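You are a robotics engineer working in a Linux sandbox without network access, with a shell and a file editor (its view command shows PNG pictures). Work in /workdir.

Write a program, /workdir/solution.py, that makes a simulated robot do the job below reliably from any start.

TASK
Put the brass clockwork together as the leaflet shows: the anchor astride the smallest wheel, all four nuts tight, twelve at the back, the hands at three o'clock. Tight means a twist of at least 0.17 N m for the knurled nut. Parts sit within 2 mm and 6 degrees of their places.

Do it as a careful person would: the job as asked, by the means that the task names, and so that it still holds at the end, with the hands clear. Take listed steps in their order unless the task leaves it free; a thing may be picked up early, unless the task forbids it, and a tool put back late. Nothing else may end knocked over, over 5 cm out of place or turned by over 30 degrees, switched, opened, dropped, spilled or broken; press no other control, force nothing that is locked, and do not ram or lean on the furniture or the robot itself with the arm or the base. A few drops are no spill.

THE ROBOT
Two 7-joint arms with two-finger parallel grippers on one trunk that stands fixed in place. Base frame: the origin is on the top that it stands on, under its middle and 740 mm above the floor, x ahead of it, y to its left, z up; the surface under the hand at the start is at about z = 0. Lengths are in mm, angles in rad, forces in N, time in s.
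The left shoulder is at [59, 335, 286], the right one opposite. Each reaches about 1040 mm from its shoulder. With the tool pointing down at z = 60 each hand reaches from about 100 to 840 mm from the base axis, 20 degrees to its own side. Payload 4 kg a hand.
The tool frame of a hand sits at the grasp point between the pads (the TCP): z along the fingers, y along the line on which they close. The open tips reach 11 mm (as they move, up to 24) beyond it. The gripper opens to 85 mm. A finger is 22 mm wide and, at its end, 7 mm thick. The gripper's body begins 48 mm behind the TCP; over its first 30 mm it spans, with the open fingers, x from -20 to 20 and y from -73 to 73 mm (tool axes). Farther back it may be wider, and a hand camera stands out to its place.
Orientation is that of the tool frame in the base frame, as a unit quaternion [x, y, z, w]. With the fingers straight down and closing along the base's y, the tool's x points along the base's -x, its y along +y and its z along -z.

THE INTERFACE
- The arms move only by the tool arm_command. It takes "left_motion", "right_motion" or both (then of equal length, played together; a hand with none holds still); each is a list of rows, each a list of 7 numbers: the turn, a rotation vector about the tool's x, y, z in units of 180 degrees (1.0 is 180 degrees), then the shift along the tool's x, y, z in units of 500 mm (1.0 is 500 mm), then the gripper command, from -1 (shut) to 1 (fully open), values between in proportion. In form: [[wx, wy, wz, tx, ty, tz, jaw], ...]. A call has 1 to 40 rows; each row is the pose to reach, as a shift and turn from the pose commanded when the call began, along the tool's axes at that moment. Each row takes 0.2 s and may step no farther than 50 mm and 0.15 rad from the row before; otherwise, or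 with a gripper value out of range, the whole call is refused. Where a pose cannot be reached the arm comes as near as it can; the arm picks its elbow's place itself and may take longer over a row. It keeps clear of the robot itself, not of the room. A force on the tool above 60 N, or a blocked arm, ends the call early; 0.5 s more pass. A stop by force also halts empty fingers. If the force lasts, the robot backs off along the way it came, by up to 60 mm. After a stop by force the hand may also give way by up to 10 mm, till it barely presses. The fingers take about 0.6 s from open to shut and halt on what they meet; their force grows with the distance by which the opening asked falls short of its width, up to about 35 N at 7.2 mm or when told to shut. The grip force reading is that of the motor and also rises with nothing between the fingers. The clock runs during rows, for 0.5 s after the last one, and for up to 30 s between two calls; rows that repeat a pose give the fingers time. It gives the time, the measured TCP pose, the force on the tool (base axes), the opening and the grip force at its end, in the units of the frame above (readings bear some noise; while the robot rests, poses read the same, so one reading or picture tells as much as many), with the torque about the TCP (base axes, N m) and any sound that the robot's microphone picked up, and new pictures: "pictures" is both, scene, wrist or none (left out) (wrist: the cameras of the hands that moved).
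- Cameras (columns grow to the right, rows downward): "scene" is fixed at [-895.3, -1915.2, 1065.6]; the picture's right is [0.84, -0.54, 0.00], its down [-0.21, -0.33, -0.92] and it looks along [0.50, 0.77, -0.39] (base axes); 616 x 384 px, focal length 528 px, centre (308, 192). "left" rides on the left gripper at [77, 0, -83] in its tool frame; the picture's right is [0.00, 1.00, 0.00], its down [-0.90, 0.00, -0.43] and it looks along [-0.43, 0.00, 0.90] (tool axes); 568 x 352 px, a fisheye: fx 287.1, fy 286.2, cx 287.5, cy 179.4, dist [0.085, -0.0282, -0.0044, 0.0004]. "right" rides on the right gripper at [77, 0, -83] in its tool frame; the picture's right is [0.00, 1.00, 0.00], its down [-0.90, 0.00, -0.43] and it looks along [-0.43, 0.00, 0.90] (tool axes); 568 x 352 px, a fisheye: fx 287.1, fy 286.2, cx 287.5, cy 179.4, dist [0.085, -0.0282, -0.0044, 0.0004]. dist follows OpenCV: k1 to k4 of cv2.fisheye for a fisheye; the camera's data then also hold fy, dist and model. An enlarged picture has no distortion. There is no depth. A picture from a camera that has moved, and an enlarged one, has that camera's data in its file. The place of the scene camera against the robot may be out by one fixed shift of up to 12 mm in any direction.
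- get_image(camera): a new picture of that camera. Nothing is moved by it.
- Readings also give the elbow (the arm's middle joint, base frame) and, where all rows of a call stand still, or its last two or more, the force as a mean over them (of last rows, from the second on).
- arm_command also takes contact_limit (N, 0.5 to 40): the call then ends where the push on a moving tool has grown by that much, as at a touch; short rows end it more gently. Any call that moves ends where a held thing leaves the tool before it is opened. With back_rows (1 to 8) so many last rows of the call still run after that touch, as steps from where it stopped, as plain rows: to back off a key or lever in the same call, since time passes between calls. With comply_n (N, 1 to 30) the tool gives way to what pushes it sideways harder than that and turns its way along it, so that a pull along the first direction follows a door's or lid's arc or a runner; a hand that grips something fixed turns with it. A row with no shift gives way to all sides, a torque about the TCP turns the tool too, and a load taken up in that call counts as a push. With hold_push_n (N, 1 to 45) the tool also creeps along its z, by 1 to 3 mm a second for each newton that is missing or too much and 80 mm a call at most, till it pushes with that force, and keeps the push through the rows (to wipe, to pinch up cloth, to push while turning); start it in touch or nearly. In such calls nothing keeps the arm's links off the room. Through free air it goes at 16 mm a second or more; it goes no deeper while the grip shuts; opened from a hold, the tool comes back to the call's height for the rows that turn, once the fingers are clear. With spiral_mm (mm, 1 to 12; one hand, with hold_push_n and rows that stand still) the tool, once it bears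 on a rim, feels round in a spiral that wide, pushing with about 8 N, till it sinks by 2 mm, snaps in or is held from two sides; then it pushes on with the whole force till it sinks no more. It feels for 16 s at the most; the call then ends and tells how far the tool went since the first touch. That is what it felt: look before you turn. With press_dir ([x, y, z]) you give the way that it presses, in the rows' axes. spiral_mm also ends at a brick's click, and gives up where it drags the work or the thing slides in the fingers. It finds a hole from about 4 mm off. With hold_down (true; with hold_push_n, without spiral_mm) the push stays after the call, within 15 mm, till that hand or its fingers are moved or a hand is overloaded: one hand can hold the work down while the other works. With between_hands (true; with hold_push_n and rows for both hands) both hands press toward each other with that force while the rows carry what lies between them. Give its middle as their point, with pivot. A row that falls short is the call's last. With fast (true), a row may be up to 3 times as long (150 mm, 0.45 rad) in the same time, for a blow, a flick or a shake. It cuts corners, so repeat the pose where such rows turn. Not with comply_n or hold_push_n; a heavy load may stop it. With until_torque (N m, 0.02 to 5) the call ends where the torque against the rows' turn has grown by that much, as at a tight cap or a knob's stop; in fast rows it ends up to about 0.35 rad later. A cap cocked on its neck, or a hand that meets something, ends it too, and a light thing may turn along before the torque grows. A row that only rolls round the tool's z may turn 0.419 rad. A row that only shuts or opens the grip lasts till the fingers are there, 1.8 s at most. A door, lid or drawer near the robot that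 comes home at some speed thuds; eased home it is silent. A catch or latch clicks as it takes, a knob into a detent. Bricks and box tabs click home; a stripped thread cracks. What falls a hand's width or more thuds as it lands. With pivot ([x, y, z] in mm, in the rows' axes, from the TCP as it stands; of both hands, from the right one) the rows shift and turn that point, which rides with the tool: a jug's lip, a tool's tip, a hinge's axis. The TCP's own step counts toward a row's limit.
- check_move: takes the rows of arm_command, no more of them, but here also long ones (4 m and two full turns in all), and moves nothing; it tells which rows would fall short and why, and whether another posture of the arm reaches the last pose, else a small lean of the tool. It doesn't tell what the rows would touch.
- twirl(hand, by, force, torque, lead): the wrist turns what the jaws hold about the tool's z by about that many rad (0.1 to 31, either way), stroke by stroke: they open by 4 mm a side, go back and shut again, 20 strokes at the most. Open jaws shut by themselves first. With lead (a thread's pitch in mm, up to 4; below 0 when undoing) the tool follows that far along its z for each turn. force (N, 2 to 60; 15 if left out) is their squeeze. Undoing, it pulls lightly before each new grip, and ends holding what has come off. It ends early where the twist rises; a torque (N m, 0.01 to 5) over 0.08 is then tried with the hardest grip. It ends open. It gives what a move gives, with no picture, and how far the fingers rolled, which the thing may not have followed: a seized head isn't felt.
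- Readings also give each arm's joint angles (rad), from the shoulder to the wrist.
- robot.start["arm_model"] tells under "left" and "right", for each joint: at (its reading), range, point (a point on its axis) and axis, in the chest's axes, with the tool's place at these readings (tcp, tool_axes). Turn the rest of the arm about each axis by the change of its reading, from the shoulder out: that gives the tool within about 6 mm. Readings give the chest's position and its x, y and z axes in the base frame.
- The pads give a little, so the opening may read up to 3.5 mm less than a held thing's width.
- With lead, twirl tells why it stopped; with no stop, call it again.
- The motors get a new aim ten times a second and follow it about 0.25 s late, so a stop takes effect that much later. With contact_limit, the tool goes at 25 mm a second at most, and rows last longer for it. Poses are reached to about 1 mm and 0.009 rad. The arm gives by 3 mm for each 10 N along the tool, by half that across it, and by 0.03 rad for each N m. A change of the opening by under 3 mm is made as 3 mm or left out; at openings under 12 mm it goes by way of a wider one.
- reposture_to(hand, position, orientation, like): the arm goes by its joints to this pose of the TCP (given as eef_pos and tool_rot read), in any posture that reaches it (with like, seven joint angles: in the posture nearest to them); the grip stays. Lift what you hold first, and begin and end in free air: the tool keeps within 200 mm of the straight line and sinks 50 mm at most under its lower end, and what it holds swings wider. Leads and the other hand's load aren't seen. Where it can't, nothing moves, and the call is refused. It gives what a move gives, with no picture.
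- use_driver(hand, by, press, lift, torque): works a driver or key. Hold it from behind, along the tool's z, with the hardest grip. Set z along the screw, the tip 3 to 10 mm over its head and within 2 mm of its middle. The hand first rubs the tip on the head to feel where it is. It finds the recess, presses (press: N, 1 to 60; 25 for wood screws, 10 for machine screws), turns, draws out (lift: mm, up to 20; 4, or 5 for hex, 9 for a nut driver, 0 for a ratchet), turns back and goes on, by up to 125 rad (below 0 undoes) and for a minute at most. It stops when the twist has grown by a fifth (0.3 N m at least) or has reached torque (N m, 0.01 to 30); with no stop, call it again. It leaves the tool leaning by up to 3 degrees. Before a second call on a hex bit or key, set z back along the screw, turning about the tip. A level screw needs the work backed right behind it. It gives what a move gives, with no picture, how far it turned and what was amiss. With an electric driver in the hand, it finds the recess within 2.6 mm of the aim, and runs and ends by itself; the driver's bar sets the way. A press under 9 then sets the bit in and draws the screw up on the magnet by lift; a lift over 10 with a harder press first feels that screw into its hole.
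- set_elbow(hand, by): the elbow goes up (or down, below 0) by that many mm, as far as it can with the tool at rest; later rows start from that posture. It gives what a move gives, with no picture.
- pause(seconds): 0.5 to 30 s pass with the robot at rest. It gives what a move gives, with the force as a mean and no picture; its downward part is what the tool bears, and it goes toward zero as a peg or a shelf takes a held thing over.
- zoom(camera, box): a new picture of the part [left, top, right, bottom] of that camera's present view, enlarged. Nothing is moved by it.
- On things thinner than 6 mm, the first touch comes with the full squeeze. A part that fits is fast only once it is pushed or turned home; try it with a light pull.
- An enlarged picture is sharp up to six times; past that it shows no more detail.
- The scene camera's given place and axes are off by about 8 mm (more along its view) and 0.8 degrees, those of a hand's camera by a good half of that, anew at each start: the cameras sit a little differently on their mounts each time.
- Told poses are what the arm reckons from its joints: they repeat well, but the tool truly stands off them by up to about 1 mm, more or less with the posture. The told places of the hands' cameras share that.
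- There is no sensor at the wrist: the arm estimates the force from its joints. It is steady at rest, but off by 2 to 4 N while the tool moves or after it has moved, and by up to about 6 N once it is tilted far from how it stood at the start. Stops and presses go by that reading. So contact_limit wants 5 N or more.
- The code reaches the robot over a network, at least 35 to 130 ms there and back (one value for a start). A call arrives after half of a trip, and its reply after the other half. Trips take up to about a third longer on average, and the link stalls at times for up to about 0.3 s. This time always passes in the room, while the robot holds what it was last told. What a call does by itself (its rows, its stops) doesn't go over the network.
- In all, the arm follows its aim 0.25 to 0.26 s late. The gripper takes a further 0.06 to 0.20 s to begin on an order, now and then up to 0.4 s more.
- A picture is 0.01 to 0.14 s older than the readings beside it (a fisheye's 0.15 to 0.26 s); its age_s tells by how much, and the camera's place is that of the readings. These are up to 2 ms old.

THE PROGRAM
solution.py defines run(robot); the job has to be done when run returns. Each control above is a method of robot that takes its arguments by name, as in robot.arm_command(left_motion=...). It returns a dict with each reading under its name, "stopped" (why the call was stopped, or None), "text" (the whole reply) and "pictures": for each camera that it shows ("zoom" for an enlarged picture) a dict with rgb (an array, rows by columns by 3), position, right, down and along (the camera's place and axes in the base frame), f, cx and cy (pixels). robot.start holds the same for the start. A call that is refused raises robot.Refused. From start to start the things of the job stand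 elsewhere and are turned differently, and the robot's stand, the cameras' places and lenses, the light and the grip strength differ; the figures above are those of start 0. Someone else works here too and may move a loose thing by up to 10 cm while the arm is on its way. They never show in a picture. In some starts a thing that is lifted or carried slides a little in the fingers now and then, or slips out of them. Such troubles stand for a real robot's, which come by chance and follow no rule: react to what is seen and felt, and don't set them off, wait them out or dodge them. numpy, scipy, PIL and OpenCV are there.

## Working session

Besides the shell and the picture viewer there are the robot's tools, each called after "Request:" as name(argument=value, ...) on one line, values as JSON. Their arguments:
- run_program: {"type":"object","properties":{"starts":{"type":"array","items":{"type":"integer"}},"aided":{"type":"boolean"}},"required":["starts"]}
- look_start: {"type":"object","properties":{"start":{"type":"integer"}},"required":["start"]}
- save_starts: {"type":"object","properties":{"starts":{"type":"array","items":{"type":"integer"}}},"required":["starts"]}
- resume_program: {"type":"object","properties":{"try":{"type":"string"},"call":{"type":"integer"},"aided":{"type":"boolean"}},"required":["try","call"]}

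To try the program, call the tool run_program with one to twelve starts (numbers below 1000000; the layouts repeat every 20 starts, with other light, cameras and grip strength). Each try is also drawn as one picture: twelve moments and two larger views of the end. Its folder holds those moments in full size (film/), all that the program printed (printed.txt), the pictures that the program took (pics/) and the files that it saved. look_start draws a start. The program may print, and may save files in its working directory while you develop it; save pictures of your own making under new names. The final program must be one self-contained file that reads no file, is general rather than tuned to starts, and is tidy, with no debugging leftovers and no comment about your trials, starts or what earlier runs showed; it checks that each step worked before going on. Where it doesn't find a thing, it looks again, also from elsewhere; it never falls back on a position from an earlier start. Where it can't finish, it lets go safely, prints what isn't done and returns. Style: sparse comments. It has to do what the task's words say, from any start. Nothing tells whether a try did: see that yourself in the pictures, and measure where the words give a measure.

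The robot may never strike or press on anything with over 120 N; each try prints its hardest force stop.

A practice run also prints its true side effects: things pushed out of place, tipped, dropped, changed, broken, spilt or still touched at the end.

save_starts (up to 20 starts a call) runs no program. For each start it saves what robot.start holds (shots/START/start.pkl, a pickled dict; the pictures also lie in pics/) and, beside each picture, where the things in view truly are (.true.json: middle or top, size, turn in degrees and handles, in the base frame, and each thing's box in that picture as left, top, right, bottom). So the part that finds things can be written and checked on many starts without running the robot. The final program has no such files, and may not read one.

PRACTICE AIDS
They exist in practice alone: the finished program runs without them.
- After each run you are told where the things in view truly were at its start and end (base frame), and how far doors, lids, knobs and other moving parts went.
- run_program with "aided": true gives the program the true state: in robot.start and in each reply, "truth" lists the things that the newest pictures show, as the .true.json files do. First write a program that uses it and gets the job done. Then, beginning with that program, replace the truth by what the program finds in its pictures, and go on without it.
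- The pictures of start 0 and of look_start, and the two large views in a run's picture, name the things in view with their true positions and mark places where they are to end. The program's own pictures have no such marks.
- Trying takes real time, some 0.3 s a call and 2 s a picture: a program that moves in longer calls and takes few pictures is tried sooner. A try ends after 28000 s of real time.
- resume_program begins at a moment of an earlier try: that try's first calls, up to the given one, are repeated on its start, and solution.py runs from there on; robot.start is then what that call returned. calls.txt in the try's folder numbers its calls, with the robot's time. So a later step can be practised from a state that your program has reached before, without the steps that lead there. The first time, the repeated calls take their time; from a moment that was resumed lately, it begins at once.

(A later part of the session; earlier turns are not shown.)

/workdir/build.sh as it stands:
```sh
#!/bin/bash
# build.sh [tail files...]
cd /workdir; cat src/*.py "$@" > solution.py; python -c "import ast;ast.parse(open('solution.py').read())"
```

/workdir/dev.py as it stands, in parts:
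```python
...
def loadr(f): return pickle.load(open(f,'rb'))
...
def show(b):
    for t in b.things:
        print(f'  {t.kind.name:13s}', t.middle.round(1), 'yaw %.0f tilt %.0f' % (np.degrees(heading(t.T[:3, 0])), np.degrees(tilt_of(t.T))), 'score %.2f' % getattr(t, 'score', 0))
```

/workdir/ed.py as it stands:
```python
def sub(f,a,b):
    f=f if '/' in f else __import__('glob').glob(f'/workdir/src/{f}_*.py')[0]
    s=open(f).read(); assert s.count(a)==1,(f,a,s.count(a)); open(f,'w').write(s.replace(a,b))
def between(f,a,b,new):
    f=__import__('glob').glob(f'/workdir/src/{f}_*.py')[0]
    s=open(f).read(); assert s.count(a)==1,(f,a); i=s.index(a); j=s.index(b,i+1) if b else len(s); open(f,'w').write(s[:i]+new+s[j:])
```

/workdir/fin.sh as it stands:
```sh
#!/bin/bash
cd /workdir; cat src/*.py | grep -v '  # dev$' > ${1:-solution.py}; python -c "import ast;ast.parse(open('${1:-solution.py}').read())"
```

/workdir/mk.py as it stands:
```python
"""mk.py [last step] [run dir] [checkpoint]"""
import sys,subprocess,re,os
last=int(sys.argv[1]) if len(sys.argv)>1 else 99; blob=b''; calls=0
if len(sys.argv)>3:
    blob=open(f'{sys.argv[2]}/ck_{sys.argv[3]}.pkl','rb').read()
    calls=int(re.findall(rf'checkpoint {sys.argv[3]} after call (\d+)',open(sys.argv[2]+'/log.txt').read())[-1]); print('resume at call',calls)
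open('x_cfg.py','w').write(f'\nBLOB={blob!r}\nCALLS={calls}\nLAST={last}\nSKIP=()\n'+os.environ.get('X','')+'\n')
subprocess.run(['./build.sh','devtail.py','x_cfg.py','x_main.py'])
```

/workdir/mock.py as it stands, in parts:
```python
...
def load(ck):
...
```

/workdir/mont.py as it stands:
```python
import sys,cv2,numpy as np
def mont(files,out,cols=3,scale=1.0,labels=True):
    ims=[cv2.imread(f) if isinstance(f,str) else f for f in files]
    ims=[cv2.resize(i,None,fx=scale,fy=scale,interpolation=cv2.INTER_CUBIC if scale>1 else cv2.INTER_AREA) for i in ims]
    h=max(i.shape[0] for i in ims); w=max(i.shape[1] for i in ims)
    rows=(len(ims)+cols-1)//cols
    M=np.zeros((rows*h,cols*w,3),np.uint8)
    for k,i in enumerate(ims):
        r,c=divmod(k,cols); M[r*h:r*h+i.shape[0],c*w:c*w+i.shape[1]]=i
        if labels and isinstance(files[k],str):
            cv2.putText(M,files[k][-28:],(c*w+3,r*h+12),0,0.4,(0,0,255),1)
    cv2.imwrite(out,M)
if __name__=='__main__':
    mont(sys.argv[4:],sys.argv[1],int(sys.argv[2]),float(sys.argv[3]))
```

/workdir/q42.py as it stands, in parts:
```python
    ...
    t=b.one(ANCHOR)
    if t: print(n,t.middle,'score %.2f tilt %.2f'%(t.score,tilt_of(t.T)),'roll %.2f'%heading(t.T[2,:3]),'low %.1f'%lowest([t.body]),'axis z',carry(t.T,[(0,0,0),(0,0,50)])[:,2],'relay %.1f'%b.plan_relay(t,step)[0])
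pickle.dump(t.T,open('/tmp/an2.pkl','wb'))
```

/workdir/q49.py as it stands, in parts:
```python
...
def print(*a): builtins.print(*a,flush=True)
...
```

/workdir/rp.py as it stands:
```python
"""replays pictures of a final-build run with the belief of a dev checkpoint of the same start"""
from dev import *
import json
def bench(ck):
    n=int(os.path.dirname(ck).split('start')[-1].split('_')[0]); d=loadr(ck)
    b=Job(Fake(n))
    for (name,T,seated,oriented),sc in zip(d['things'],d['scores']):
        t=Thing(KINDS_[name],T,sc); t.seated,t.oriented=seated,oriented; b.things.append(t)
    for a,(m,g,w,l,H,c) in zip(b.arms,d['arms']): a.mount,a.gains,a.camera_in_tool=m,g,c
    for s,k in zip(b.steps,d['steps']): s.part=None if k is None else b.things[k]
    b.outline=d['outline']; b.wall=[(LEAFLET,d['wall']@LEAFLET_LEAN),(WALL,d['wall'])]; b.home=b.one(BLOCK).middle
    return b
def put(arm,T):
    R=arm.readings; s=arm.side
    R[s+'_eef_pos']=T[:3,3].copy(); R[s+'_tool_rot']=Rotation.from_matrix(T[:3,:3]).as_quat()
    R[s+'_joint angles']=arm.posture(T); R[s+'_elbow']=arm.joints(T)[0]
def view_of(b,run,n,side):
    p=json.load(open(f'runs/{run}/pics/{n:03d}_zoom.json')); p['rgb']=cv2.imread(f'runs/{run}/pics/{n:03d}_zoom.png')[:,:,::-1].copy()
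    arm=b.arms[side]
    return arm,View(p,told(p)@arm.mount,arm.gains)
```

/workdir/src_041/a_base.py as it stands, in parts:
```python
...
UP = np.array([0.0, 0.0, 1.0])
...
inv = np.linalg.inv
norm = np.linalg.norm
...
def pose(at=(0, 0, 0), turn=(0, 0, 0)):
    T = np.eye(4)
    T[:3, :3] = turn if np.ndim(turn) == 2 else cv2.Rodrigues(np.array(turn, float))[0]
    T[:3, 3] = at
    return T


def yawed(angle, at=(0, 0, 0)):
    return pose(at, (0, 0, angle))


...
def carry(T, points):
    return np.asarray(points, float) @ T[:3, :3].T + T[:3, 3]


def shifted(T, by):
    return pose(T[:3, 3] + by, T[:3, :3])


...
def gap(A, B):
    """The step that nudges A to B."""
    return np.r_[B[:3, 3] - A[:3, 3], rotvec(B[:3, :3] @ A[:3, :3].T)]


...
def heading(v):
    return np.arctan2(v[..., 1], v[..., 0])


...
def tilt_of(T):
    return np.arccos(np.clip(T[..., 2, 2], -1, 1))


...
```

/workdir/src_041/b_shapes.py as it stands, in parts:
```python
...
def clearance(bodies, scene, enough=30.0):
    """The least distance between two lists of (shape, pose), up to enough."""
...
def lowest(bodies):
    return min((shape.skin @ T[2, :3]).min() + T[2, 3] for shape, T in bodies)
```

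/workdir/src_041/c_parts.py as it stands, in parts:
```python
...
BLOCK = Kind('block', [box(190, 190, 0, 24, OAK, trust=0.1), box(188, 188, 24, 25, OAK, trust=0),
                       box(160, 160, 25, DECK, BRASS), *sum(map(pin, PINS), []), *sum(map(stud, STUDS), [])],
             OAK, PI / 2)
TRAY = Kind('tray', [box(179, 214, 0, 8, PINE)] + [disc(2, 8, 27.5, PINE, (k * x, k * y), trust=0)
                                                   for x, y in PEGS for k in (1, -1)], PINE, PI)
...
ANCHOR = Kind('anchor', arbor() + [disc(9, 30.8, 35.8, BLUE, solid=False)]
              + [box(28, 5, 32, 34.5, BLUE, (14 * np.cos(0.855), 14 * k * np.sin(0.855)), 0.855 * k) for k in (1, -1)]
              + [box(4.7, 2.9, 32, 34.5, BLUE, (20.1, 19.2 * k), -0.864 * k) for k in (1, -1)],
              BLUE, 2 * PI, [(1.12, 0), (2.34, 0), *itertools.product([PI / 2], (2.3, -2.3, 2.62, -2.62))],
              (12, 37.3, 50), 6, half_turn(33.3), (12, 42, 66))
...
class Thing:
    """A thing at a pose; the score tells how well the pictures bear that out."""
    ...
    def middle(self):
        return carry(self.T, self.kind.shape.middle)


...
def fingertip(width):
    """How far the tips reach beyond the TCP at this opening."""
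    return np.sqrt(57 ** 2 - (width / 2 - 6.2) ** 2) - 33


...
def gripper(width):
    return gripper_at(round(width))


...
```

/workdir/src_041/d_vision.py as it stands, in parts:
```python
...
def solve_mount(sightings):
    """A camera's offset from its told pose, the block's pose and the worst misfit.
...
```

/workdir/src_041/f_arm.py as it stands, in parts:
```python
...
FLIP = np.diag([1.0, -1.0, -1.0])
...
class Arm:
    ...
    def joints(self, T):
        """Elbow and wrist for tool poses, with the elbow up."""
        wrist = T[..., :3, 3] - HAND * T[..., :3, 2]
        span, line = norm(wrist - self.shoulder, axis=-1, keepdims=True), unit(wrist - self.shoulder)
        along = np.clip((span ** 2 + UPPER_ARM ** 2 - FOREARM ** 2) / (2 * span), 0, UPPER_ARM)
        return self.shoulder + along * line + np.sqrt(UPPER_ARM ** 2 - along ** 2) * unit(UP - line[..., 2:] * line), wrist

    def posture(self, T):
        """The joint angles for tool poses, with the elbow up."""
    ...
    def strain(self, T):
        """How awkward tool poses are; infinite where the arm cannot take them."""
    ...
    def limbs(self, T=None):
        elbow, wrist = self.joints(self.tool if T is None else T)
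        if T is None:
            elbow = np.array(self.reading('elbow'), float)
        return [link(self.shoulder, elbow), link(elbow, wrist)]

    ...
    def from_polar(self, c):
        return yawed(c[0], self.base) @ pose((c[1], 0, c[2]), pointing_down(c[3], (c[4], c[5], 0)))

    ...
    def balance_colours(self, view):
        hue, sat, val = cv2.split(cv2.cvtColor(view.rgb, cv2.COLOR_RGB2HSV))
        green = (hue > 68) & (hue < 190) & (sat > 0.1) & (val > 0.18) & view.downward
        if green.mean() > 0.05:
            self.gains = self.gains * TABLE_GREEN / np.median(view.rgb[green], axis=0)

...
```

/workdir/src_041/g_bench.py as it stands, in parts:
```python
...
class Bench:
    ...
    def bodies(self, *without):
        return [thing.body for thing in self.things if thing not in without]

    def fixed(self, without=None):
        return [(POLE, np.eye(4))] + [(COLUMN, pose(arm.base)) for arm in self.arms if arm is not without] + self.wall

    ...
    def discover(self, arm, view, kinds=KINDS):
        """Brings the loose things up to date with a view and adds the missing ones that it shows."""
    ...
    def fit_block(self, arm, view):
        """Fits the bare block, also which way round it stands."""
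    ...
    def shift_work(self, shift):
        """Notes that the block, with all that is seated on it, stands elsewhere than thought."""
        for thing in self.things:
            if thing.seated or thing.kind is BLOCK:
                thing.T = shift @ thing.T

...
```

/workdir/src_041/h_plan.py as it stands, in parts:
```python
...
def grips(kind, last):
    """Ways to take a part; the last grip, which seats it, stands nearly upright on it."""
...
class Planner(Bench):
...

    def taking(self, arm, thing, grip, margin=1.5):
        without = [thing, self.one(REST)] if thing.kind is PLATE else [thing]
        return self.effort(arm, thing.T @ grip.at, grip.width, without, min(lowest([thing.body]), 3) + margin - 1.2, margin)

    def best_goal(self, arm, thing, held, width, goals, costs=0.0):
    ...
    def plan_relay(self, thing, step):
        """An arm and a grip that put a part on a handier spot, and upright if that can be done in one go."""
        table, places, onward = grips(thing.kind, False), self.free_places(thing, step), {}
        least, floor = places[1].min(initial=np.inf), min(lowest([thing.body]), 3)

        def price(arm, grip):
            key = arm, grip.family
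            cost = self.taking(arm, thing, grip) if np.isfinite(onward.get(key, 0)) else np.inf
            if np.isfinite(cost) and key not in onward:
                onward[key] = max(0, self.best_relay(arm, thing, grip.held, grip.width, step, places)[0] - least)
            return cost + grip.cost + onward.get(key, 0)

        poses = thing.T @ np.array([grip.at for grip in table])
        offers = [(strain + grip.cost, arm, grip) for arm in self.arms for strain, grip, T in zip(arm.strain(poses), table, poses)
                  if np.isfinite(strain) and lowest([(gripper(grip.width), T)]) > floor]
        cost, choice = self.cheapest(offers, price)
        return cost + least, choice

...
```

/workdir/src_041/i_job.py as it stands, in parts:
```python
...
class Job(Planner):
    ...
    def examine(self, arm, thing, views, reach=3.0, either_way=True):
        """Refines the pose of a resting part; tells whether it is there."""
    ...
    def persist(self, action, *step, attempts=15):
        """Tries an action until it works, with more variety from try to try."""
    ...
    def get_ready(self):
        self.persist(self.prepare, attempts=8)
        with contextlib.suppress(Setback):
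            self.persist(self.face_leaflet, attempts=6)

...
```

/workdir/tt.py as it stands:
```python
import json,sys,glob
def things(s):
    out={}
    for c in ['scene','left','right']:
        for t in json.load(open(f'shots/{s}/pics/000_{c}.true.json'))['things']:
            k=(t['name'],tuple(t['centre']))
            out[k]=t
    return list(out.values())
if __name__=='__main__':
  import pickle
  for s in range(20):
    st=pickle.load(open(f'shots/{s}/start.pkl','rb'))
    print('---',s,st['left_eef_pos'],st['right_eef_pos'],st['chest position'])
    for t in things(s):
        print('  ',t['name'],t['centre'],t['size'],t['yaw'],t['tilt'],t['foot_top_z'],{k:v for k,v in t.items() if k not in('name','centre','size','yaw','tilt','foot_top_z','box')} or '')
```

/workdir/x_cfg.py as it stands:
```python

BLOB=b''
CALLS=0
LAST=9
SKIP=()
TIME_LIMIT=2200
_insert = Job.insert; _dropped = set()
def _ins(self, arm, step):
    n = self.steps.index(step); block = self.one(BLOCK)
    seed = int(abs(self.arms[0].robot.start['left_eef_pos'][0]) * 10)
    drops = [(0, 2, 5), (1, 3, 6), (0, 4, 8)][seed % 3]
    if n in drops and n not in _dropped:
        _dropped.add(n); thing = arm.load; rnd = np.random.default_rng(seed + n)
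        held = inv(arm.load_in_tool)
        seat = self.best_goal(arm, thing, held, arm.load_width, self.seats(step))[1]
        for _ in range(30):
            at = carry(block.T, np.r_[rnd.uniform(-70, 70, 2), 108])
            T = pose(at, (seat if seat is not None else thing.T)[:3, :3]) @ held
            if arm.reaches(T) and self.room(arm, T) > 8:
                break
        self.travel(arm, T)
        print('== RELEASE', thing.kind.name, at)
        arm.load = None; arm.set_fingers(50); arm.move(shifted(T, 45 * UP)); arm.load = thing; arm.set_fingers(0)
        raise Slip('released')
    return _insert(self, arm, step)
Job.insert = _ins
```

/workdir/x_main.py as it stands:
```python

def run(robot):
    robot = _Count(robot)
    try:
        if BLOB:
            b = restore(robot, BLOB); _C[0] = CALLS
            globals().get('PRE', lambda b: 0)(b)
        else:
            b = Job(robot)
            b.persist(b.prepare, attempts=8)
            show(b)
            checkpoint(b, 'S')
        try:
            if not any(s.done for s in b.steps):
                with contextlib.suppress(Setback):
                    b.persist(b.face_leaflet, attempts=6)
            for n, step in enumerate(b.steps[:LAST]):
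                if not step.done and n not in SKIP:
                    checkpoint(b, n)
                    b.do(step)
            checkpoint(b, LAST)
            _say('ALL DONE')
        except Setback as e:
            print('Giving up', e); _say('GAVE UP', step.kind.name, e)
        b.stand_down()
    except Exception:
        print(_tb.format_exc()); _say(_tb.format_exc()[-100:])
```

View /workdir/v/a.png

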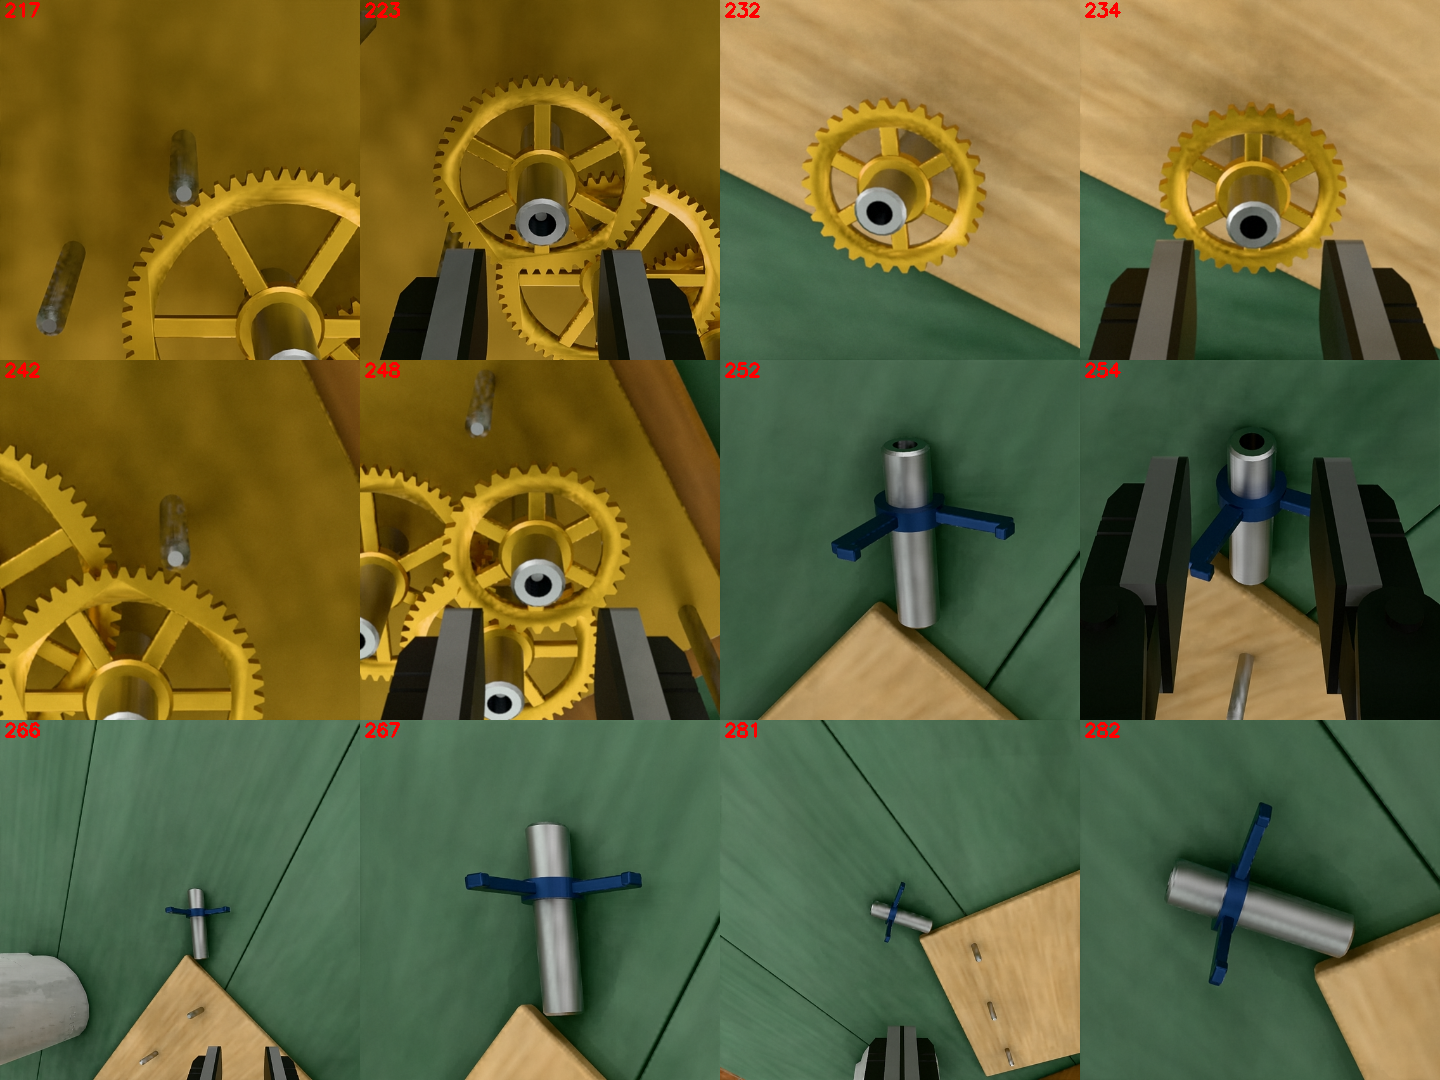

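```bash
cd /workdir && cat > q51.py <<'E'
from rp import *
import dev
from multiprocessing import Pool
dev.print=lambda *a:None
b=bench('runs/035_start147/ck_4.pkl'); an=b.one(ANCHOR); step=b.steps[4]; T0=an.T.copy()
for a in b.arms: put(a,a.tool)
T0=shifted(T0,(0,0,0.0-lowest([an.body])))
print(an.middle,tilt_of(T0),heading(T0[:3,2]),b.one(TRAY).middle)
table=grips(ANCHOR,False)
def one(seed):
    r=np.random.default_rng(seed); m=carry(T0,ANCHOR.shape.middle)*(1,1,0)
    an.T=yawed(r.normal(0,0.04),m+np.r_[r.normal((0,-1.5),1.2),0])@shifted(T0,-m)
    an.T=shifted(an.T,(0,0,r.normal(0,0.5)))
    out=[round(clearance([an.body],[b.one(TRAY).body]),1)]
    for slack in (12,9,7):
        dev.SLACK=slack; arm=b.arms[0]
        ok=[g for g in table if np.isfinite(arm.strain(an.T@g.at)) and np.isfinite(b.taking(arm,an,g))]
        out.append((len(ok),sorted({(round(float(tilt_of(an.T@g.at@pose(turn=FLIP))),1),int(carry(g.at,(0,0,fingertip(12)-4))[2])) for g in ok})[:3]))
    return out
t0=time.time()
with Pool(2) as p:
    for o in p.map(one,range(10)): print(o)
print(time.time()-t0,len(table))
E
timeout 500 python q51.py; grep -n "SLACK" src/*.py | cut -c1-150
```

```text
[187.08 482.45  12.96] 1.5845603415713199 2.079372870886416 [243.27 328.39  14.04]
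[np.float64(2.3), (2, [(0.2, 47), (0.2, 54)]), (2, [(0.2, 47), (0.2, 54)]), (2, [(0.2, 47), (0.2, 54)])]
[np.float64(2.3), (2, [(0.2, 47), (0.2, 54)]), (2, [(0.2, 47), (0.2, 54)]), (2, [(0.2, 47), (0.2, 54)])]
[np.float64(1.0), (2, [(0.2, 47), (0.2, 54)]), (2, [(0.2, 47), (0.2, 54)]), (2, [(0.2, 47), (0.2, 54)])]
[np.float64(2.2), (1, [(0.2, 54)]), (1, [(0.2, 54)]), (1, [(0.2, 54)])]
[np.float64(3.2), (3, [(0.2, 47), (0.2, 54), (0.8, 15)]), (3, [(0.2, 47), (0.2, 54), (0.8, 15)]), (3, [(0.2, 47), (0.2, 54), (0.8, 15)])]
[np.float64(0.6), (4, [(0.2, 47), (0.2, 54), (0.4, 10)]), (2, [(0.2, 47), (0.2, 54)]), (2, [(0.2, 47), (0.2, 54)])]
[np.float64(-0.4), (1, [(0.2, 54)]), (1, [(0.2, 54)]), (1, [(0.2, 54)])]
[np.float64(1.3), (2, [(0.2, 47), (0.2, 54)]), (2, [(0.2, 47), (0.2, 54)]), (2, [(0.2, 47), (0.2, 54)])]
[np.float64(-0.9), (3, [(0.2, 47), (0.2, 54), (0.4, 10)]), (2, [(0.2, 47), (0.2, 54)]), (2, [(0.2, 47), (0.2, 54)])]
[np.float64(-0.4), (2, [(0.2, 47), (0.2, 54)]), (2, [(0.2, 47), (0.2, 54)]), (2, [(0.2, 47), (0.2, 54)])]
26.989924907684326 8922
src/h_plan.py:34:SLACK = 12
src/h_plan.py:79:                                for more in (SLACK, 1.4))
src/h_plan.py:120:        hands = [(gripper(width + SLACK), P) for P in line[:3 if T[2, 2] < -0.99 else 5]]
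src/h_plan.py:183:            way = [(gripper(grip.width + SLACK), grip.at @ pose((0, 0, -back))) for back in (0, 25, 50)]
src/h_plan.py:184:            if (grip.family == 0 and clearance([(gripper(width + SLACK), held)], way, 10) > 8
src/h_plan.py:281:            if clearance([(gripper(width + SLACK), T)], [(BLOCK.shape, np.eye(4))], 5) > 3:
src/i_job.py:157:            arm.set_fingers(grip.width + SLACK)
src/i_job.py:194:            arm.set_fingers(grip.width + SLACK)
src/i_job.py:245:            taker.set_fingers(grip.width + SLACK)
src/i_job.py:251:                giver.set_fingers(giver.load_width + SLACK)
src/i_job.py:439:        arm.set_fingers(grip.width + SLACK)
src/i_job.py:454:            arm.set_fingers(grip.width + SLACK)
```

```bash
cd /workdir && cat > q52.py <<'E'
exec(open('q51.py').read().split('def one')[0])
import collections
an.T=shifted(T0,(0,-2,0)); arm=b.arms[0]; C=collections.defaultdict(list)
for g in table:
    T=an.T@g.at
    if abs(T[2,1])>0.3 or T[2,2]>-0.2: continue
    line=[T@pose((0,0,-k)) for k in (0,18,45)]+[shifted(T,25*UP),shifted(T,65*UP)]
    hands=[(gripper(24),P) for P in line]
    low=lowest([(gripper(12),T)]); st=arm.strain(line); near=clearance(hands,b.bodies(an),10)
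    tall=min(clearance(hands,b.tall(arm),35),clearance(arm.limbs(T),b.fixed(arm),25)+10)
    span=norm(arm.joints(T)[1]-arm.shoulder)
    why=('floor ' if low<0.3 else '')+('reach ' if not np.isfinite(st).all() else '')+('near ' if near<1.5 else '')+('tall' if tall<16 else '')
    C[why].append((round(float(T[:3,2]@an.T[:3,2]),2),int(carry(g.at,(0,0,fingertip(12)-4))[2]),round(float(low),1),round(near,1),int(span),arm.posture(T)[4:].round(1).tolist()))
for k,v in C.items():
    print(repr(k),len(v))
    if k.count(' ')<=1:
        for x in sorted(v)[::max(1,len(v)//7)]: print('    ',x)
E
timeout 500 python q52.py | sed 's/np.float64//g'
```

```text
[187.08 482.45  12.96] 1.5845603415713199 2.079372870886416 [243.27 328.39  14.04]
'floor reach ' 118
'floor ' 115
     (-0.96, 43, -62.0, 10, 488, [-0.4, 1.4, -0.2])
     (-0.83, 45, -23.7, 10, 407, [-0.5, 1.1, 0.1])
     (-0.73, 46, -1.6, 10, 385, [-0.4, 1.0, -0.1])
     (-0.5, 47, -11.4, 10, 347, [-0.3, 0.7, -0.5])
     (-0.36, 47, -9.2, 10, 282, [-0.6, 0.4, -0.1])
     (-0.22, 47, -11.4, 10, 292, [-0.2, 0.4, -0.8])
     (-0.07, 47, -11.4, 10, 268, [0.0, 0.3, -1.1])
     (0.08, 53, -0.9, 10, 255, [0.5, 0.3, -1.7])
'reach ' 11
     (-0.9, 44, 1.4, 10, 448, [-0.4, 1.3, 3.1])
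     (-0.22, 47, 1.3, 10, 251, [-0.6, 0.3, 2.9])
     (-0.22, 54, 1.2, 10, 256, [-0.6, 0.3, 2.9])
     (-0.07, 47, 1.3, 10, 223, [-0.8, 0.1, -0.2])
     (-0.07, 47, 1.3, 10, 223, [-0.8, 0.1, 3.0])
     (-0.07, 54, 1.2, 10, 226, [-0.7, 0.1, -0.3])
     (-0.07, 54, 1.2, 10, 226, [-0.7, 0.1, 2.9])
     (0.08, 53, 1.5, 10, 203, [2.4, 0.1, -0.5])
     (0.08, 53, 1.5, 10, 203, [2.4, 0.1, 2.7])
     (0.23, 52, 1.5, 10, 189, [2.2, 0.3, -0.5])
     (0.23, 52, 1.5, 10, 189, [2.2, 0.3, 2.6])
'' 2
     (-0.22, 47, 1.3, 10, 251, [-0.6, 0.3, -0.2])
     (-0.22, 54, 1.2, 10, 256, [-0.6, 0.3, -0.2])
'reach near ' 43
'floor reach near ' 295
'floor near ' 111
'near ' 4
     (-0.37, 5, 1.8, (-1.0), 256, [-0.7, 0.4, -0.1])
     (-0.37, 10, 1.7, (0.2), 259, [-0.7, 0.4, -0.1])
     (0.73, 8, 1.9, (-1.5), 264, [1.0, 0.7, -0.2])
     (0.73, 15, 1.8, (0.3), 259, [1.0, 0.7, -0.3])
```

```bash
cd /workdir && python - <<'E'
from ed import *
sub('h','''    def taking(self, arm, thing, grip, margin=1.5):
        without =''','''    def taking(self, arm, thing, grip, margin=1.5):
        """The effort of taking a thing by a grip; the margin to the ground and to other things shrinks after many setbacks."""
        margin -= max(0, self.shake - 1)
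        without =''')
sub('h',"least, floor = places[1].min(initial=np.inf), min(lowest([thing.body]), 3)","least, floor = places[1].min(initial=np.inf), min(lowest([thing.body]), 3) - self.shake")
sub('i',"self.persist(self.face_leaflet, attempts=6)","self.persist(self.face_leaflet, attempts=12)")
E
cat > q53.py <<'E'
exec(open('q51.py').read().split('def one')[0])
def one(seed):
    r=np.random.default_rng(seed); m=carry(T0,ANCHOR.shape.middle)*(1,1,0)
    T=T0@pose((0,0,25))@pose(turn=r.normal(0,(0.02,0.02,0.1)))@pose((0,0,-25))
    T=yawed(r.normal(0,0.04),m+np.r_[r.normal((0,-3),1.5),0])@shifted(T,-m)
    an.T=shifted(T,(0,0,r.normal(0,0.5)-lowest([(ANCHOR.shape,T)])))
    out=[]
    for b.shake in (0,1.5,2.5):
        cost,ch=b.plan_relay(an,step)
        out.append(ch and (round(float(cost),1),round(float(tilt_of(an.T@ch[1].at@pose(turn=FLIP))),1),int(carry(ch[1].at,(0,0,fingertip(12)-4))[2])))
    return out
with Pool(2) as p:
    for o in p.map(one,range(20)): print(o)
E
timeout 550 python q53.py
```

```text
[187.08 482.45  12.96] 1.5845603415713199 2.079372870886416 [243.27 328.39  14.04]
[(18.7, 0.4, 10), (16.6, 0.8, 15), (16.1, 0.3, 14)]
[(20.8, 0.2, 47), (22.5, 0.2, 54), (12.4, 0.3, 47)]
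[(14.9, 0.8, 15), (16.5, 0.7, 14), (13.8, 0.3, 47)]
[(20.7, 0.3, 47), (16.6, 0.8, 15), (16.3, 0.5, 5)]
[(15.0, 0.8, 15), (15.8, 0.5, 14), (15.9, 0.3, 8)]
[(18.0, 0.9, 16), (17.8, 0.8, 15), (15.4, 0.6, 14)]
[(10.5, 0.2, 47), (12.0, 0.2, 47), (15.3, 0.4, 54)]
[(17.5, 0.8, 15), (18.6, 0.8, 15), (12.8, 0.3, 47)]
[(13.3, 0.8, 15), (11.3, 0.3, 47), (13.7, 0.3, 54)]
[(11.4, 0.2, 47), (12.6, 0.2, 47), (13.3, 0.2, 47)]
[(14.8, 0.8, 15), (15.4, 0.4, 5), (12.7, 0.3, 47)]
[(15.3, 0.1, 54), (16.8, 0.1, 54), (16.3, 0.1, 54)]
[(20.7, 0.2, 47), (21.8, 0.2, 47), (21.9, 0.2, 47)]
[(18.3, 0.9, 16), (17.2, 0.8, 15), (14.4, 0.4, 8)]
[(10.9, 0.2, 47), (11.5, 0.2, 47), (12.3, 0.2, 47)]
[(14.5, 0.7, 14), (14.6, 0.5, 5), (15.1, 0.4, 3)]
[None, (17.8, 0.1, 54), (16.9, 0.1, 54)]
[(16.4, 0.4, 14), (12.2, 0.3, 47), (16.5, 0.4, 5)]
[(18.6, 0.4, 10), (16.6, 0.8, 15), (15.2, 0.5, 14)]
[(20.9, 0.2, 47), (20.2, 1.0, 16), (19.8, 0.8, 15)]
```

Request:
save_starts(starts=[207])

```text
shots/207: start.pkl, pics/000_scene.true.json, pics/000_right.true.json, pics/000_left.true.json
```

```bash
cd /workdir; ls runs/041_start207/pics | grep zoom.png | head -40 | cut -c1-3 | tr '\n' ' '; sed -n '/^class Arm/,/# Shape and reach/p' src/f_arm.py; sed -n '/def balance_colours/,$p' src/f_arm.py; cat q46.py
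```

```text
001 002 003 004 007 009 012 014 019 021 028 031 034 037 041 043 046 052 056 061 069 070 074 088 090 093 094 102 117 118 121 122 124 137 138 139 147 152 153 155 class Arm:
    def __init__(self, robot, readings, side):
        self.robot, self.readings, self.side = robot, readings, side
        self.sign = 1 if side == 'left' else -1
        self.mirror = np.array([-self.sign, 1] * 3 + [-self.sign])
        self.base = np.r_[robot.start['arm_model'][side]['point'][0][:2], 0]
        self.shoulder = self.base + SHOULDER_HEIGHT * UP
        self.lens = robot.start['pictures'][side]
        self.camera_in_tool = inv(self.tool) @ told_camera(self.lens)
        self.mount, self.gains, self.calibrated = np.eye(4), np.ones(3), False
        self.width, self.load, self.load_in_tool, self.load_width = 85.0, None, None, 0.0
        self.mishaps = []

    def reading(self, name):
        return self.readings[f'{self.side}_{name}']

    @property
    def tool(self):
        return pose(self.reading('eef_pos'), Rotation.from_quat(self.reading('tool_rot')).as_matrix())

    @property
    def opening(self):
        return self.reading('grip_width')

    @property
    def empty(self):
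        return self.opening < 0.4 * self.load_width

    # Shape and reach
    def balance_colours(self, view):
        hue, sat, val = cv2.split(cv2.cvtColor(view.rgb, cv2.COLOR_RGB2HSV))
        green = (hue > 68) & (hue < 190) & (sat > 0.1) & (val > 0.18) & view.downward
        if green.mean() > 0.05:
            self.gains = self.gains * TABLE_GREEN / np.median(view.rgb[green], axis=0)

    def gaze(self, point, R, distance, slant=0.2, aside=0.0):
        """The tool pose from which the camera sees a point at this distance, slant rad off the tool's axis."""
        sight = unit(np.array([-np.tan(slant), np.tan(aside), 1]))
        return pose(point - R @ (CAMERA_AT + distance * sight), R)
from rp import *
pics=sorted(glob.glob('runs/038_start185/pics/*_zoom.png')); vs=sorted(glob.glob('runs/039_start185/v*.pkl'))
b,_,_=replay(vs[16]); b.things=[t for t in b.things if t.kind is BLOCK]
def see(k,side=None):
    n=int(pics[k][-12:-9]); d=loadr(vs[k])
    if side is None: b.readings.update(d['readings']); side=d['side']=='right'
    arm,v=view_of(b,'038_start185',n,int(side))
    if k<49: v.hiding=arm.hand()[:1]
    old=list(b.things)
    if k<28: b.widen_outline(v)
    b.discover(arm,v)
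    print(n,'new',[(t.kind.name,*t.middle.round(),round(float(t.score),2)) for t in b.things if t not in old],'gone',[t.kind.name for t in old if t not in b.things],'doubtful',[t.kind.name for t in b.things if t.score<SURE])
def seat(i):
    s=b.steps[i]; t=b.one(s.kind); t.T=b.seats(s)[0]; t.seated=True; t.score=1; s.part=t
for k in range(16,29): see(k)
seat(0); see(35); seat(1); see(42); seat(2); see(49,1); see(53,1); seat(3)
put(b.arms[1],b.arms[1].from_polar([-1,300,320,0,0,0]))
for k in (60,61,62): see(k,0)
b.things.remove(b.one(ANCHOR))
for k in (65,66,67): see(k,0)
print(b.plan_relay(b.one(ANCHOR),b.steps[4])[0])
```

```bash
cd /workdir && cat > q54.py <<'E'
from rp import *
import dev,builtins
dev.print=lambda *a:None
P=builtins.print
RUN='041_start207'
class F2:
    Refused=KeyError; start=loadr('shots/207/start.pkl')
b0=bench('runs/035_start147/ck_4.pkl'); b=Job(F2); b.outline,b.wall=b0.outline,b0.wall
blk=Thing(BLOCK,yawed(np.radians(-178),(165,87,0))); b.things=[blk]
for s,n in ((0,1),(1,2)):
    arm,v=view_of(b,RUN,n,s); arm.balance_colours(v)
for s,ns in ((0,(7,9,12,14,19,21)),(1,(28,31,34,37,41,43))):
    S=[]
    for n in ns:
        arm,v=view_of(b,RUN,n,s); f=b.fit_block(arm,v)
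        if f.share>0.55:
            S.append((v.camera@inv(arm.mount),inv(v.camera)@f.T,f.info)); arm.mount,blk.T,miss=solve_mount(S)
    arm.calibrated=True; P(s,len(S),miss,gap(np.eye(4),arm.mount))
b.things=b0.things; b.steps=b0.steps; blk=b.one(BLOCK); b.shift_work(yawed(np.radians(-91),(193,96,0))@inv(blk.T)); b.home=blk.middle
arm=b.arms[0]; step=b.steps[4]; put(b.arms[1],b.arms[1].from_polar([-1,300,320,0,0,0]))
def at(n):
    a,v=view_of(b,RUN,n,0); put(arm,arm.from_polar([1.5,300,400,0,0,0])); return v
def tell(n):
    an=b.one(ANCHOR)
    if not an: return P(n,'none')
    c=b.plan_relay(an,step)
    P(n,an.middle.round(1),'axis',an.T[:3,2].round(2),'x',an.T[:3,0].round(2),'low %.1f'%lowest([an.body]),'score %.2f'%an.score,'tray',b.one(TRAY).middle.round(),'plan %.1f'%c[0],flush=True)
for n in (251,): b.discover(arm,at(n)); tell(n)
b.examine(arm,b.one(ANCHOR),[at(252)],5); tell(252)
b.examine(arm,b.one(ANCHOR),[at(252),at(254)]); tell(254)
b.things.remove(b.one(ANCHOR)); b.discover(arm,at(264)); tell(264)
b.discover(arm,at(266)); b.examine(arm,b.one(ANCHOR),[at(267)],5); tell(267)
b.examine(arm,b.one(ANCHOR),[at(267),at(270)]); tell(270)
b.things.remove(b.one(ANCHOR)); b.discover(arm,at(279)); tell(279)
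for b.shake in (0,):
  for w,c in ((281,282),(286,287),(290,291),(296,297),(301,302),(306,307)):
    b.discover(arm,at(w)); ok=b.examine(arm,b.one(ANCHOR),[at(c)],5); tell((c,ok))
import pickle; pickle.dump([(t.kind.name,t.T) for t in b.things],open('b207.pkl','wb'))
for b.shake in (1.5,2,2.5): tell(b.shake)
E
timeout 570 python q54.py
```

```text
0 6 2.9883682480399996 [-0.71  0.83 -4.54 -0.01  0.   -0.01]
1 6 1.6594242512862085 [-3.53  2.36  1.43 -0.   -0.   -0.  ]
251 [187.  482.4  13. ] axis [-0.48  0.88 -0.01] x [0.44 0.26 0.86] low -0.5 score 0.72 tray [243. 328.  14.] plan 21.0
252 [187.2 482.3  11.4] axis [-0.48  0.88  0.  ] x [0.44 0.23 0.87] low -1.9 score 0.92 tray [243. 328.  14.] plan 21.4
254 [187.4 483.1  12.7] axis [-0.47  0.88  0.01] x [0.44 0.23 0.87] low -0.8 score 0.92 tray [243. 328.  14.] plan 21.4
264 [188.4 481.9   9.3] axis [-0.49  0.87 -0.08] x [0.61 0.4  0.69] low -4.2 score 0.72 tray [244. 328.  14.] plan 14.6
267 [186.4 481.2  11.9] axis [-0.52  0.85 -0.01] x [0.42 0.27 0.87] low -1.6 score 0.72 tray [244. 328.  14.] plan 22.5
270 [186.6 481.2  12. ] axis [-0.52  0.85  0.  ] x [0.43 0.26 0.87] low -1.3 score 0.81 tray [244. 328.  14.] plan 22.7
279 [187.1 480.9  11.8] axis [-0.52  0.86  0.  ] x [0.44 0.26 0.86] low -1.4 score 0.77 tray [243. 328.  14.] plan 22.5
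(282, True) [187.2 480.1   9.7] axis [-0.52  0.86  0.01] x [0.43 0.25 0.87] low -3.8 score 0.79 tray [243. 328.  14.] plan inf
(287, True) [187.3 480.6  10.2] axis [-0.52  0.86 -0.01] x [0.42 0.26 0.87] low -3.2 score 0.88 tray [243. 328.  14.] plan 22.6
(291, True) [187.2 480.4  11.4] axis [-0.52  0.85  0.01] x [0.43 0.25 0.87] low -2.0 score 0.90 tray [244. 328.  14.] plan inf
(297, True) [187.4 480.3  10.3] axis [-0.52  0.86  0.01] x [0.43 0.25 0.87] low -3.1 score 0.90 tray [244. 328.  14.] plan inf
(302, True) [187.4 480.2  10.4] axis [-0.52  0.86  0.01] x [0.42 0.25 0.87] low -3.1 score 0.90 tray [244. 328.  14.] plan inf
(307, True) [187.  479.8  10.1] axis [-0.52  0.85 -0.01] x [0.42 0.26 0.87] low -3.3 score 0.92 tray [244. 328.  14.] plan 22.7
1.5 [187.  479.8  10.1] axis [-0.52  0.85 -0.01] x [0.42 0.26 0.87] low -3.3 score 0.92 tray [244. 328.  14.] plan 24.7
2 [187.  479.8  10.1] axis [-0.52  0.85 -0.01] x [0.42 0.26 0.87] low -3.3 score 0.92 tray [244. 328.  14.] plan 16.5
2.5 [187.  479.8  10.1] axis [-0.52  0.85 -0.01] x [0.42 0.26 0.87] low -3.3 score 0.92 tray [244. 328.  14.] plan 14.2
```

```bash
cd /workdir && cat > q55.py <<'E'
src=open('q54.py').read().split('def at(n)')[0]; exec(src)
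import pickle
for t,(name,T) in zip([t for t in b.things if t.kind is not ANCHOR],[x for x in pickle.load(open('b207.pkl','rb')) if x[0]!='anchor']):
    assert t.kind.name==name; t.T=T
b.one(ANCHOR).T=[T for name,T in pickle.load(open('b207.pkl','rb')) if name=='anchor'][0]
os.makedirs('cks/start207x',exist_ok=True)
pickle.dump(dict(arms=[(a.mount,a.gains,24.0 if a.side=='left' else 85.0,None,None,a.camera_in_tool) for a in b.arms],
  things=[(t.kind.name,t.T,t.seated,t.oriented) for t in b.things],outline=b.outline,wall=b.wall[1][1],arm_model=F2.start['arm_model'],
  pictures={a.side:{**a.lens,'rgb':np.zeros(a.lens['rgb'].shape[:2]+(0,))} for a in b.arms},
  steps=[b.things.index(s.part) if s.part in b.things else None for s in b.steps],scores=[t.score for t in b.things],
  widths=[12,12],state=[(0,n<4) for n in range(17)]),open('cks/start207x/ck_4.pkl','wb'))
open('cks/start207x/log.txt','w').write('checkpoint 4 after call 245\n')
E
timeout 400 python q55.py && mv cks/start207x x_start207 && X="TIME_LIMIT=1500" python mk.py 5 x_start207 4
```

```text
0 6 2.9883682480399996 [-0.71  0.83 -4.54 -0.01  0.   -0.01]
1 6 1.6594242512862085 [-3.53  2.36  1.43 -0.   -0.   -0.  ]
resume at call 245
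```

Request:
resume_program(try="runs/041_start207", call=245)

```text
start 207: the program ran to its end; ended at 684 s after 83 calls; force stops 0; side effects: none; picture: runs/043_start207/film.png
truly, at the start (base frame, mm): movement block middle [165.0, 87.0, 46.0], turned -178.0 degrees; great wheel middle [289.0, 307.0, 33.0], turned -60.0 degrees; centre wheel middle [312.0, 518.0, 25.0], turned 116.0 degrees; third wheel middle [149.0, 249.0, 33.0], turned 142.0 degrees; escape wheel middle [193.0, 353.0, 33.0], turned -104.0 degrees; anchor middle [187.0, 481.0, 11.0], turned 28.0 degrees; pillar middle [181.0, -113.0, 26.0], turned 126.0 degrees; pillar middle [196.0, -50.0, 26.0], turned 168.0 degrees; pillar middle [239.0, -352.0, 26.0], turned -136.0 degrees; pillar middle [465.0, 59.0, 26.0], turned 165.0 degrees; front plate middle [372.0, -224.0, 25.0], turned -64.0 degrees; clock face middle [368.0, 114.0, 7.0], turned -80.0 degrees; hour hand middle [480.0, 234.0, 5.0], turned -87.0 degrees; minute hand middle [447.0, 338.0, 5.0], turned -47.0 degrees; knurled nut middle [307.0, 13.0, 6.0], turned -83.0 degrees; knurled nut middle [238.0, -55.0, 6.0], turned -105.0 degrees
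truly, at the end (base frame, mm): movement block middle [193.0, 95.0, 46.0], turned -91.0 degrees; great wheel middle [159.0, 124.0, 53.0], turned -106.0 degrees; centre wheel middle [193.0, 95.0, 53.0], turned -1.0 degrees; third wheel middle [212.0, 62.0, 53.0], turned 89.0 degrees; escape wheel middle [237.0, 85.0, 53.0], turned -61.0 degrees; anchor middle [242.0, 114.0, 53.0], turned -100.0 degrees; pillar middle [181.0, -113.0, 26.0], turned 126.0 degrees; pillar middle [196.0, -50.0, 26.0], turned 168.0 degrees; pillar middle [239.0, -352.0, 26.0], turned -136.0 degrees; pillar middle [465.0, 59.0, 26.0], turned 165.0 degrees; front plate middle [372.0, -224.0, 25.0], turned -64.0 degrees; clock face middle [369.0, 113.0, 7.0], turned -80.0 degrees; hour hand middle [480.0, 234.0, 5.0], turned -87.0 degrees; minute hand middle [447.0, 338.0, 5.0], turned -47.0 degrees; knurled nut middle [307.0, 13.0, 6.0], turned -83.0 degrees; knurled nut middle [238.0, -55.0, 6.0], turned -105.0 degrees
ALL DONE
```

```bash
cd /workdir; grep -vE "^\s*[0-9.]+\s+[0-9]+\s+\[v" runs/043_start207/log.txt | cut -c1-175 | head -50
```

```text
 528.5   516 == checkpoint 4 after call 245
 528.5   518 plan anchor: direct inf relay 22.7
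 538.1   529 anchor: share 0.82 presence 0.79 tilt 1.565 moved [-0.32  0.64  0.89 11.21  4.85 -3.32]
 538.1   531 plan anchor: direct inf relay inf
 538.1   531 Setback: no grip on the anchor
 538.1   532 plan anchor: direct inf relay inf
 538.1   532 Setback: no grip on the anchor
 543.7   538 flip test 0.53 0.40
 543.7   538 anchor: share 0.53 presence 0.84 tilt 1.576 moved [ -0.64  -0.61   0.6  -28.94  25.51  -6.9 ]
 543.7   540 plan anchor: direct inf relay 22.3
 547.8   545 anchor: share 0.81 presence 0.76 tilt 1.565 moved [  0.08   0.04  -0.49  28.93 -26.76  19.65]
 547.8   546 plan anchor: direct inf relay inf
 547.8   546 Setback: no grip on the anchor
 554.3   555 flip test 0.55 0.39
 554.3   555 anchor: share 0.55 presence 0.81 tilt 1.576 moved [ -0.03  -0.04  -0.26 -24.15  19.3   -8.12]
 554.3   556 plan anchor: direct inf relay 22.4
 558.3   561 anchor: share 0.82 presence 0.76 tilt 1.566 moved [  0.22   0.62   0.33  23.47 -19.5    7.51]
 558.3   563 plan anchor: direct inf relay inf
 558.3   563 Setback: no grip on the anchor
 567.0   573 anchor: share 0.76 presence 0.81 tilt 1.578 moved [  0.06   0.39  -0.84 -13.15  -1.84   7.23]
 567.0   575 plan anchor: direct inf relay 23.7
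 573.5   581 anchor: share 0.80 presence 0.77 tilt 1.566 moved [-0.49  0.52  1.05 13.05  2.54 -1.51]
 573.5   583 plan anchor: direct inf relay 11.4
 577.1   586 anchor: share 0.79 presence 0.76 tilt 1.561 moved [ 0.15  0.7   0.78  4.93  1.8  -1.49]
 577.1   586 grip: left last False lean 1.35 tool 0.27
 582.9   590 lowered [ 0.05  0.5  -2.72 -0.   -0.   -0.  ] [-1.4, 0.3, 1.3]
 584.6   591 gripped 10.6 24.7 [-1.6, 0.0, 2.1] [ 0.05 -0.5  -0.4   0.01  0.    0.  ]
 589.0   599    !! left reposture_to was refused: it found no way there; nothing moved [  1.   206.87 142.3    1.14  -0.12   0.24] [513.3063599377274, 641.5937246754348, 142.5
 597.8   613 anchor in hand: share 0.54 0.69 moved [-0.58 -0.32  0.54 -2.06  3.68  6.29]
 602.6   619 lowered [-0.33  0.38  0.38 -0.   -0.01 -0.01] [-4.1, -0.4, 3.9]
 614.6   633 flip test 0.47 0.64
 614.6   633 anchor: share 0.64 presence 0.93 tilt 3.021 moved [    0.06     0.02    50.17  1847.09 -2399.52    89.82]
 614.6   635 plan anchor: direct inf relay 14.5
 623.1   644 flip test 0.37 0.10
 623.1   644 anchor: share 0.37 presence 0.13 tilt 3.142 moved [ -0.15  -1.98  -1.49 108.97 -51.27   1.79]
 626.7   649 Setback: the anchor is not where it was
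 633.1   657 anchor: share 0.81 presence 0.94 tilt 0.000 moved [-0.04  0.15  0.17  0.05 -0.1   2.06]
 633.1   658 plan anchor: direct 3.6 relay inf
 638.2   664 anchor: share 0.82 presence 0.91 tilt 0.000 moved [-0.36 -0.06 -0.68  0.02  0.02  0.78]
 640.4   667 anchor: share 0.81 presence 0.86 tilt 0.000 moved [ 0.02 -0.13  0.86 -0.   -0.   -1.08]
 640.4   667 grip: left last True lean 0.15 tool 0.15
 645.8   672 gripped 10.6 24.6 [-0.2, -2.0, 0.2] [-0.63  0.02  0.42  0.   -0.    0.  ]
 663.9   699 anchor in hand: share 0.77 0.84 moved [-1.74  0.39 -0.46  4.87 -7.26 -2.79]
 663.9   701 block: share 0.80 moved [-0.04 -0.75  0.36  0.   -0.    4.22]
 663.9   702 guide: share 0.66 moved [ 0.06 -0.31 -0.    0.    0.   -0.42]
 673.2   719 lowered [ 0.02 -0.02  0.19  0.   -0.    0.01] [0.0, -1.3, 0.4]
 676.3   724 anchor: share 0.91 presence 0.86 tilt 0.000 moved [-0.08 -0.04 -0.33  0.    0.   -2.71]
 676.3   724 confirm [-0.08 -0.04 -0.33 -0.    0.    0.  ]
 676.3   724 == checkpoint 5 after call 325
```

```bash
cd /workdir && python - <<'E'
from ed import *
sub('h','"""The effort of taking a thing by a grip; the margin to the ground and to other things shrinks after many setbacks."""','"""The effort of taking a thing; the margin to the ground and to other things shrinks after many setbacks."""')
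E
./fin.sh; python unused.py solution.py; diff final_041.py solution.py; cp solution.py final_044.py; rm -rf src_044; cp -r src src_044; grep -nE "open\(|pickle|truth|import |# " solution.py | grep -v -- "-----" | cut -c1-150
```

```text
unused def run
lines 2280 longest 130 over 125: 9
1580a1581,1582
>         """The effort of taking a thing; the margin to the ground and to other things shrinks after many setbacks."""
>         margin -= max(0, self.shake - 1)
1666c1668
<         least, floor = places[1].min(initial=np.inf), min(lowest([thing.body]), 3)
---
>         least, floor = places[1].min(initial=np.inf), min(lowest([thing.body]), 3) - self.shake
2235c2237
<             self.persist(self.face_leaflet, attempts=6)
---
>             self.persist(self.face_leaflet, attempts=12)
5:import collections
6:import contextlib
7:import functools
8:import itertools
10:import cv2
11:import numpy as np
12:from scipy import ndimage
13:from scipy.optimize import least_squares
14:from scipy.spatial.transform import Rotation
922:    # Shape and reach
1023:    # Moving
1103:    # Looking
1188:    # Moving
1282:    # Looking
1485:# The tool's pose in the part's frame as the fingers close (at) and once the part has settled in them (held).
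1488:LIFTING_REACH = 560  # farther out, an arm can do little more with the block than slide it
1768:    # Looking at parts
1883:    # Taking and putting down
2035:    # The steps
2191:    # Keeping on
```

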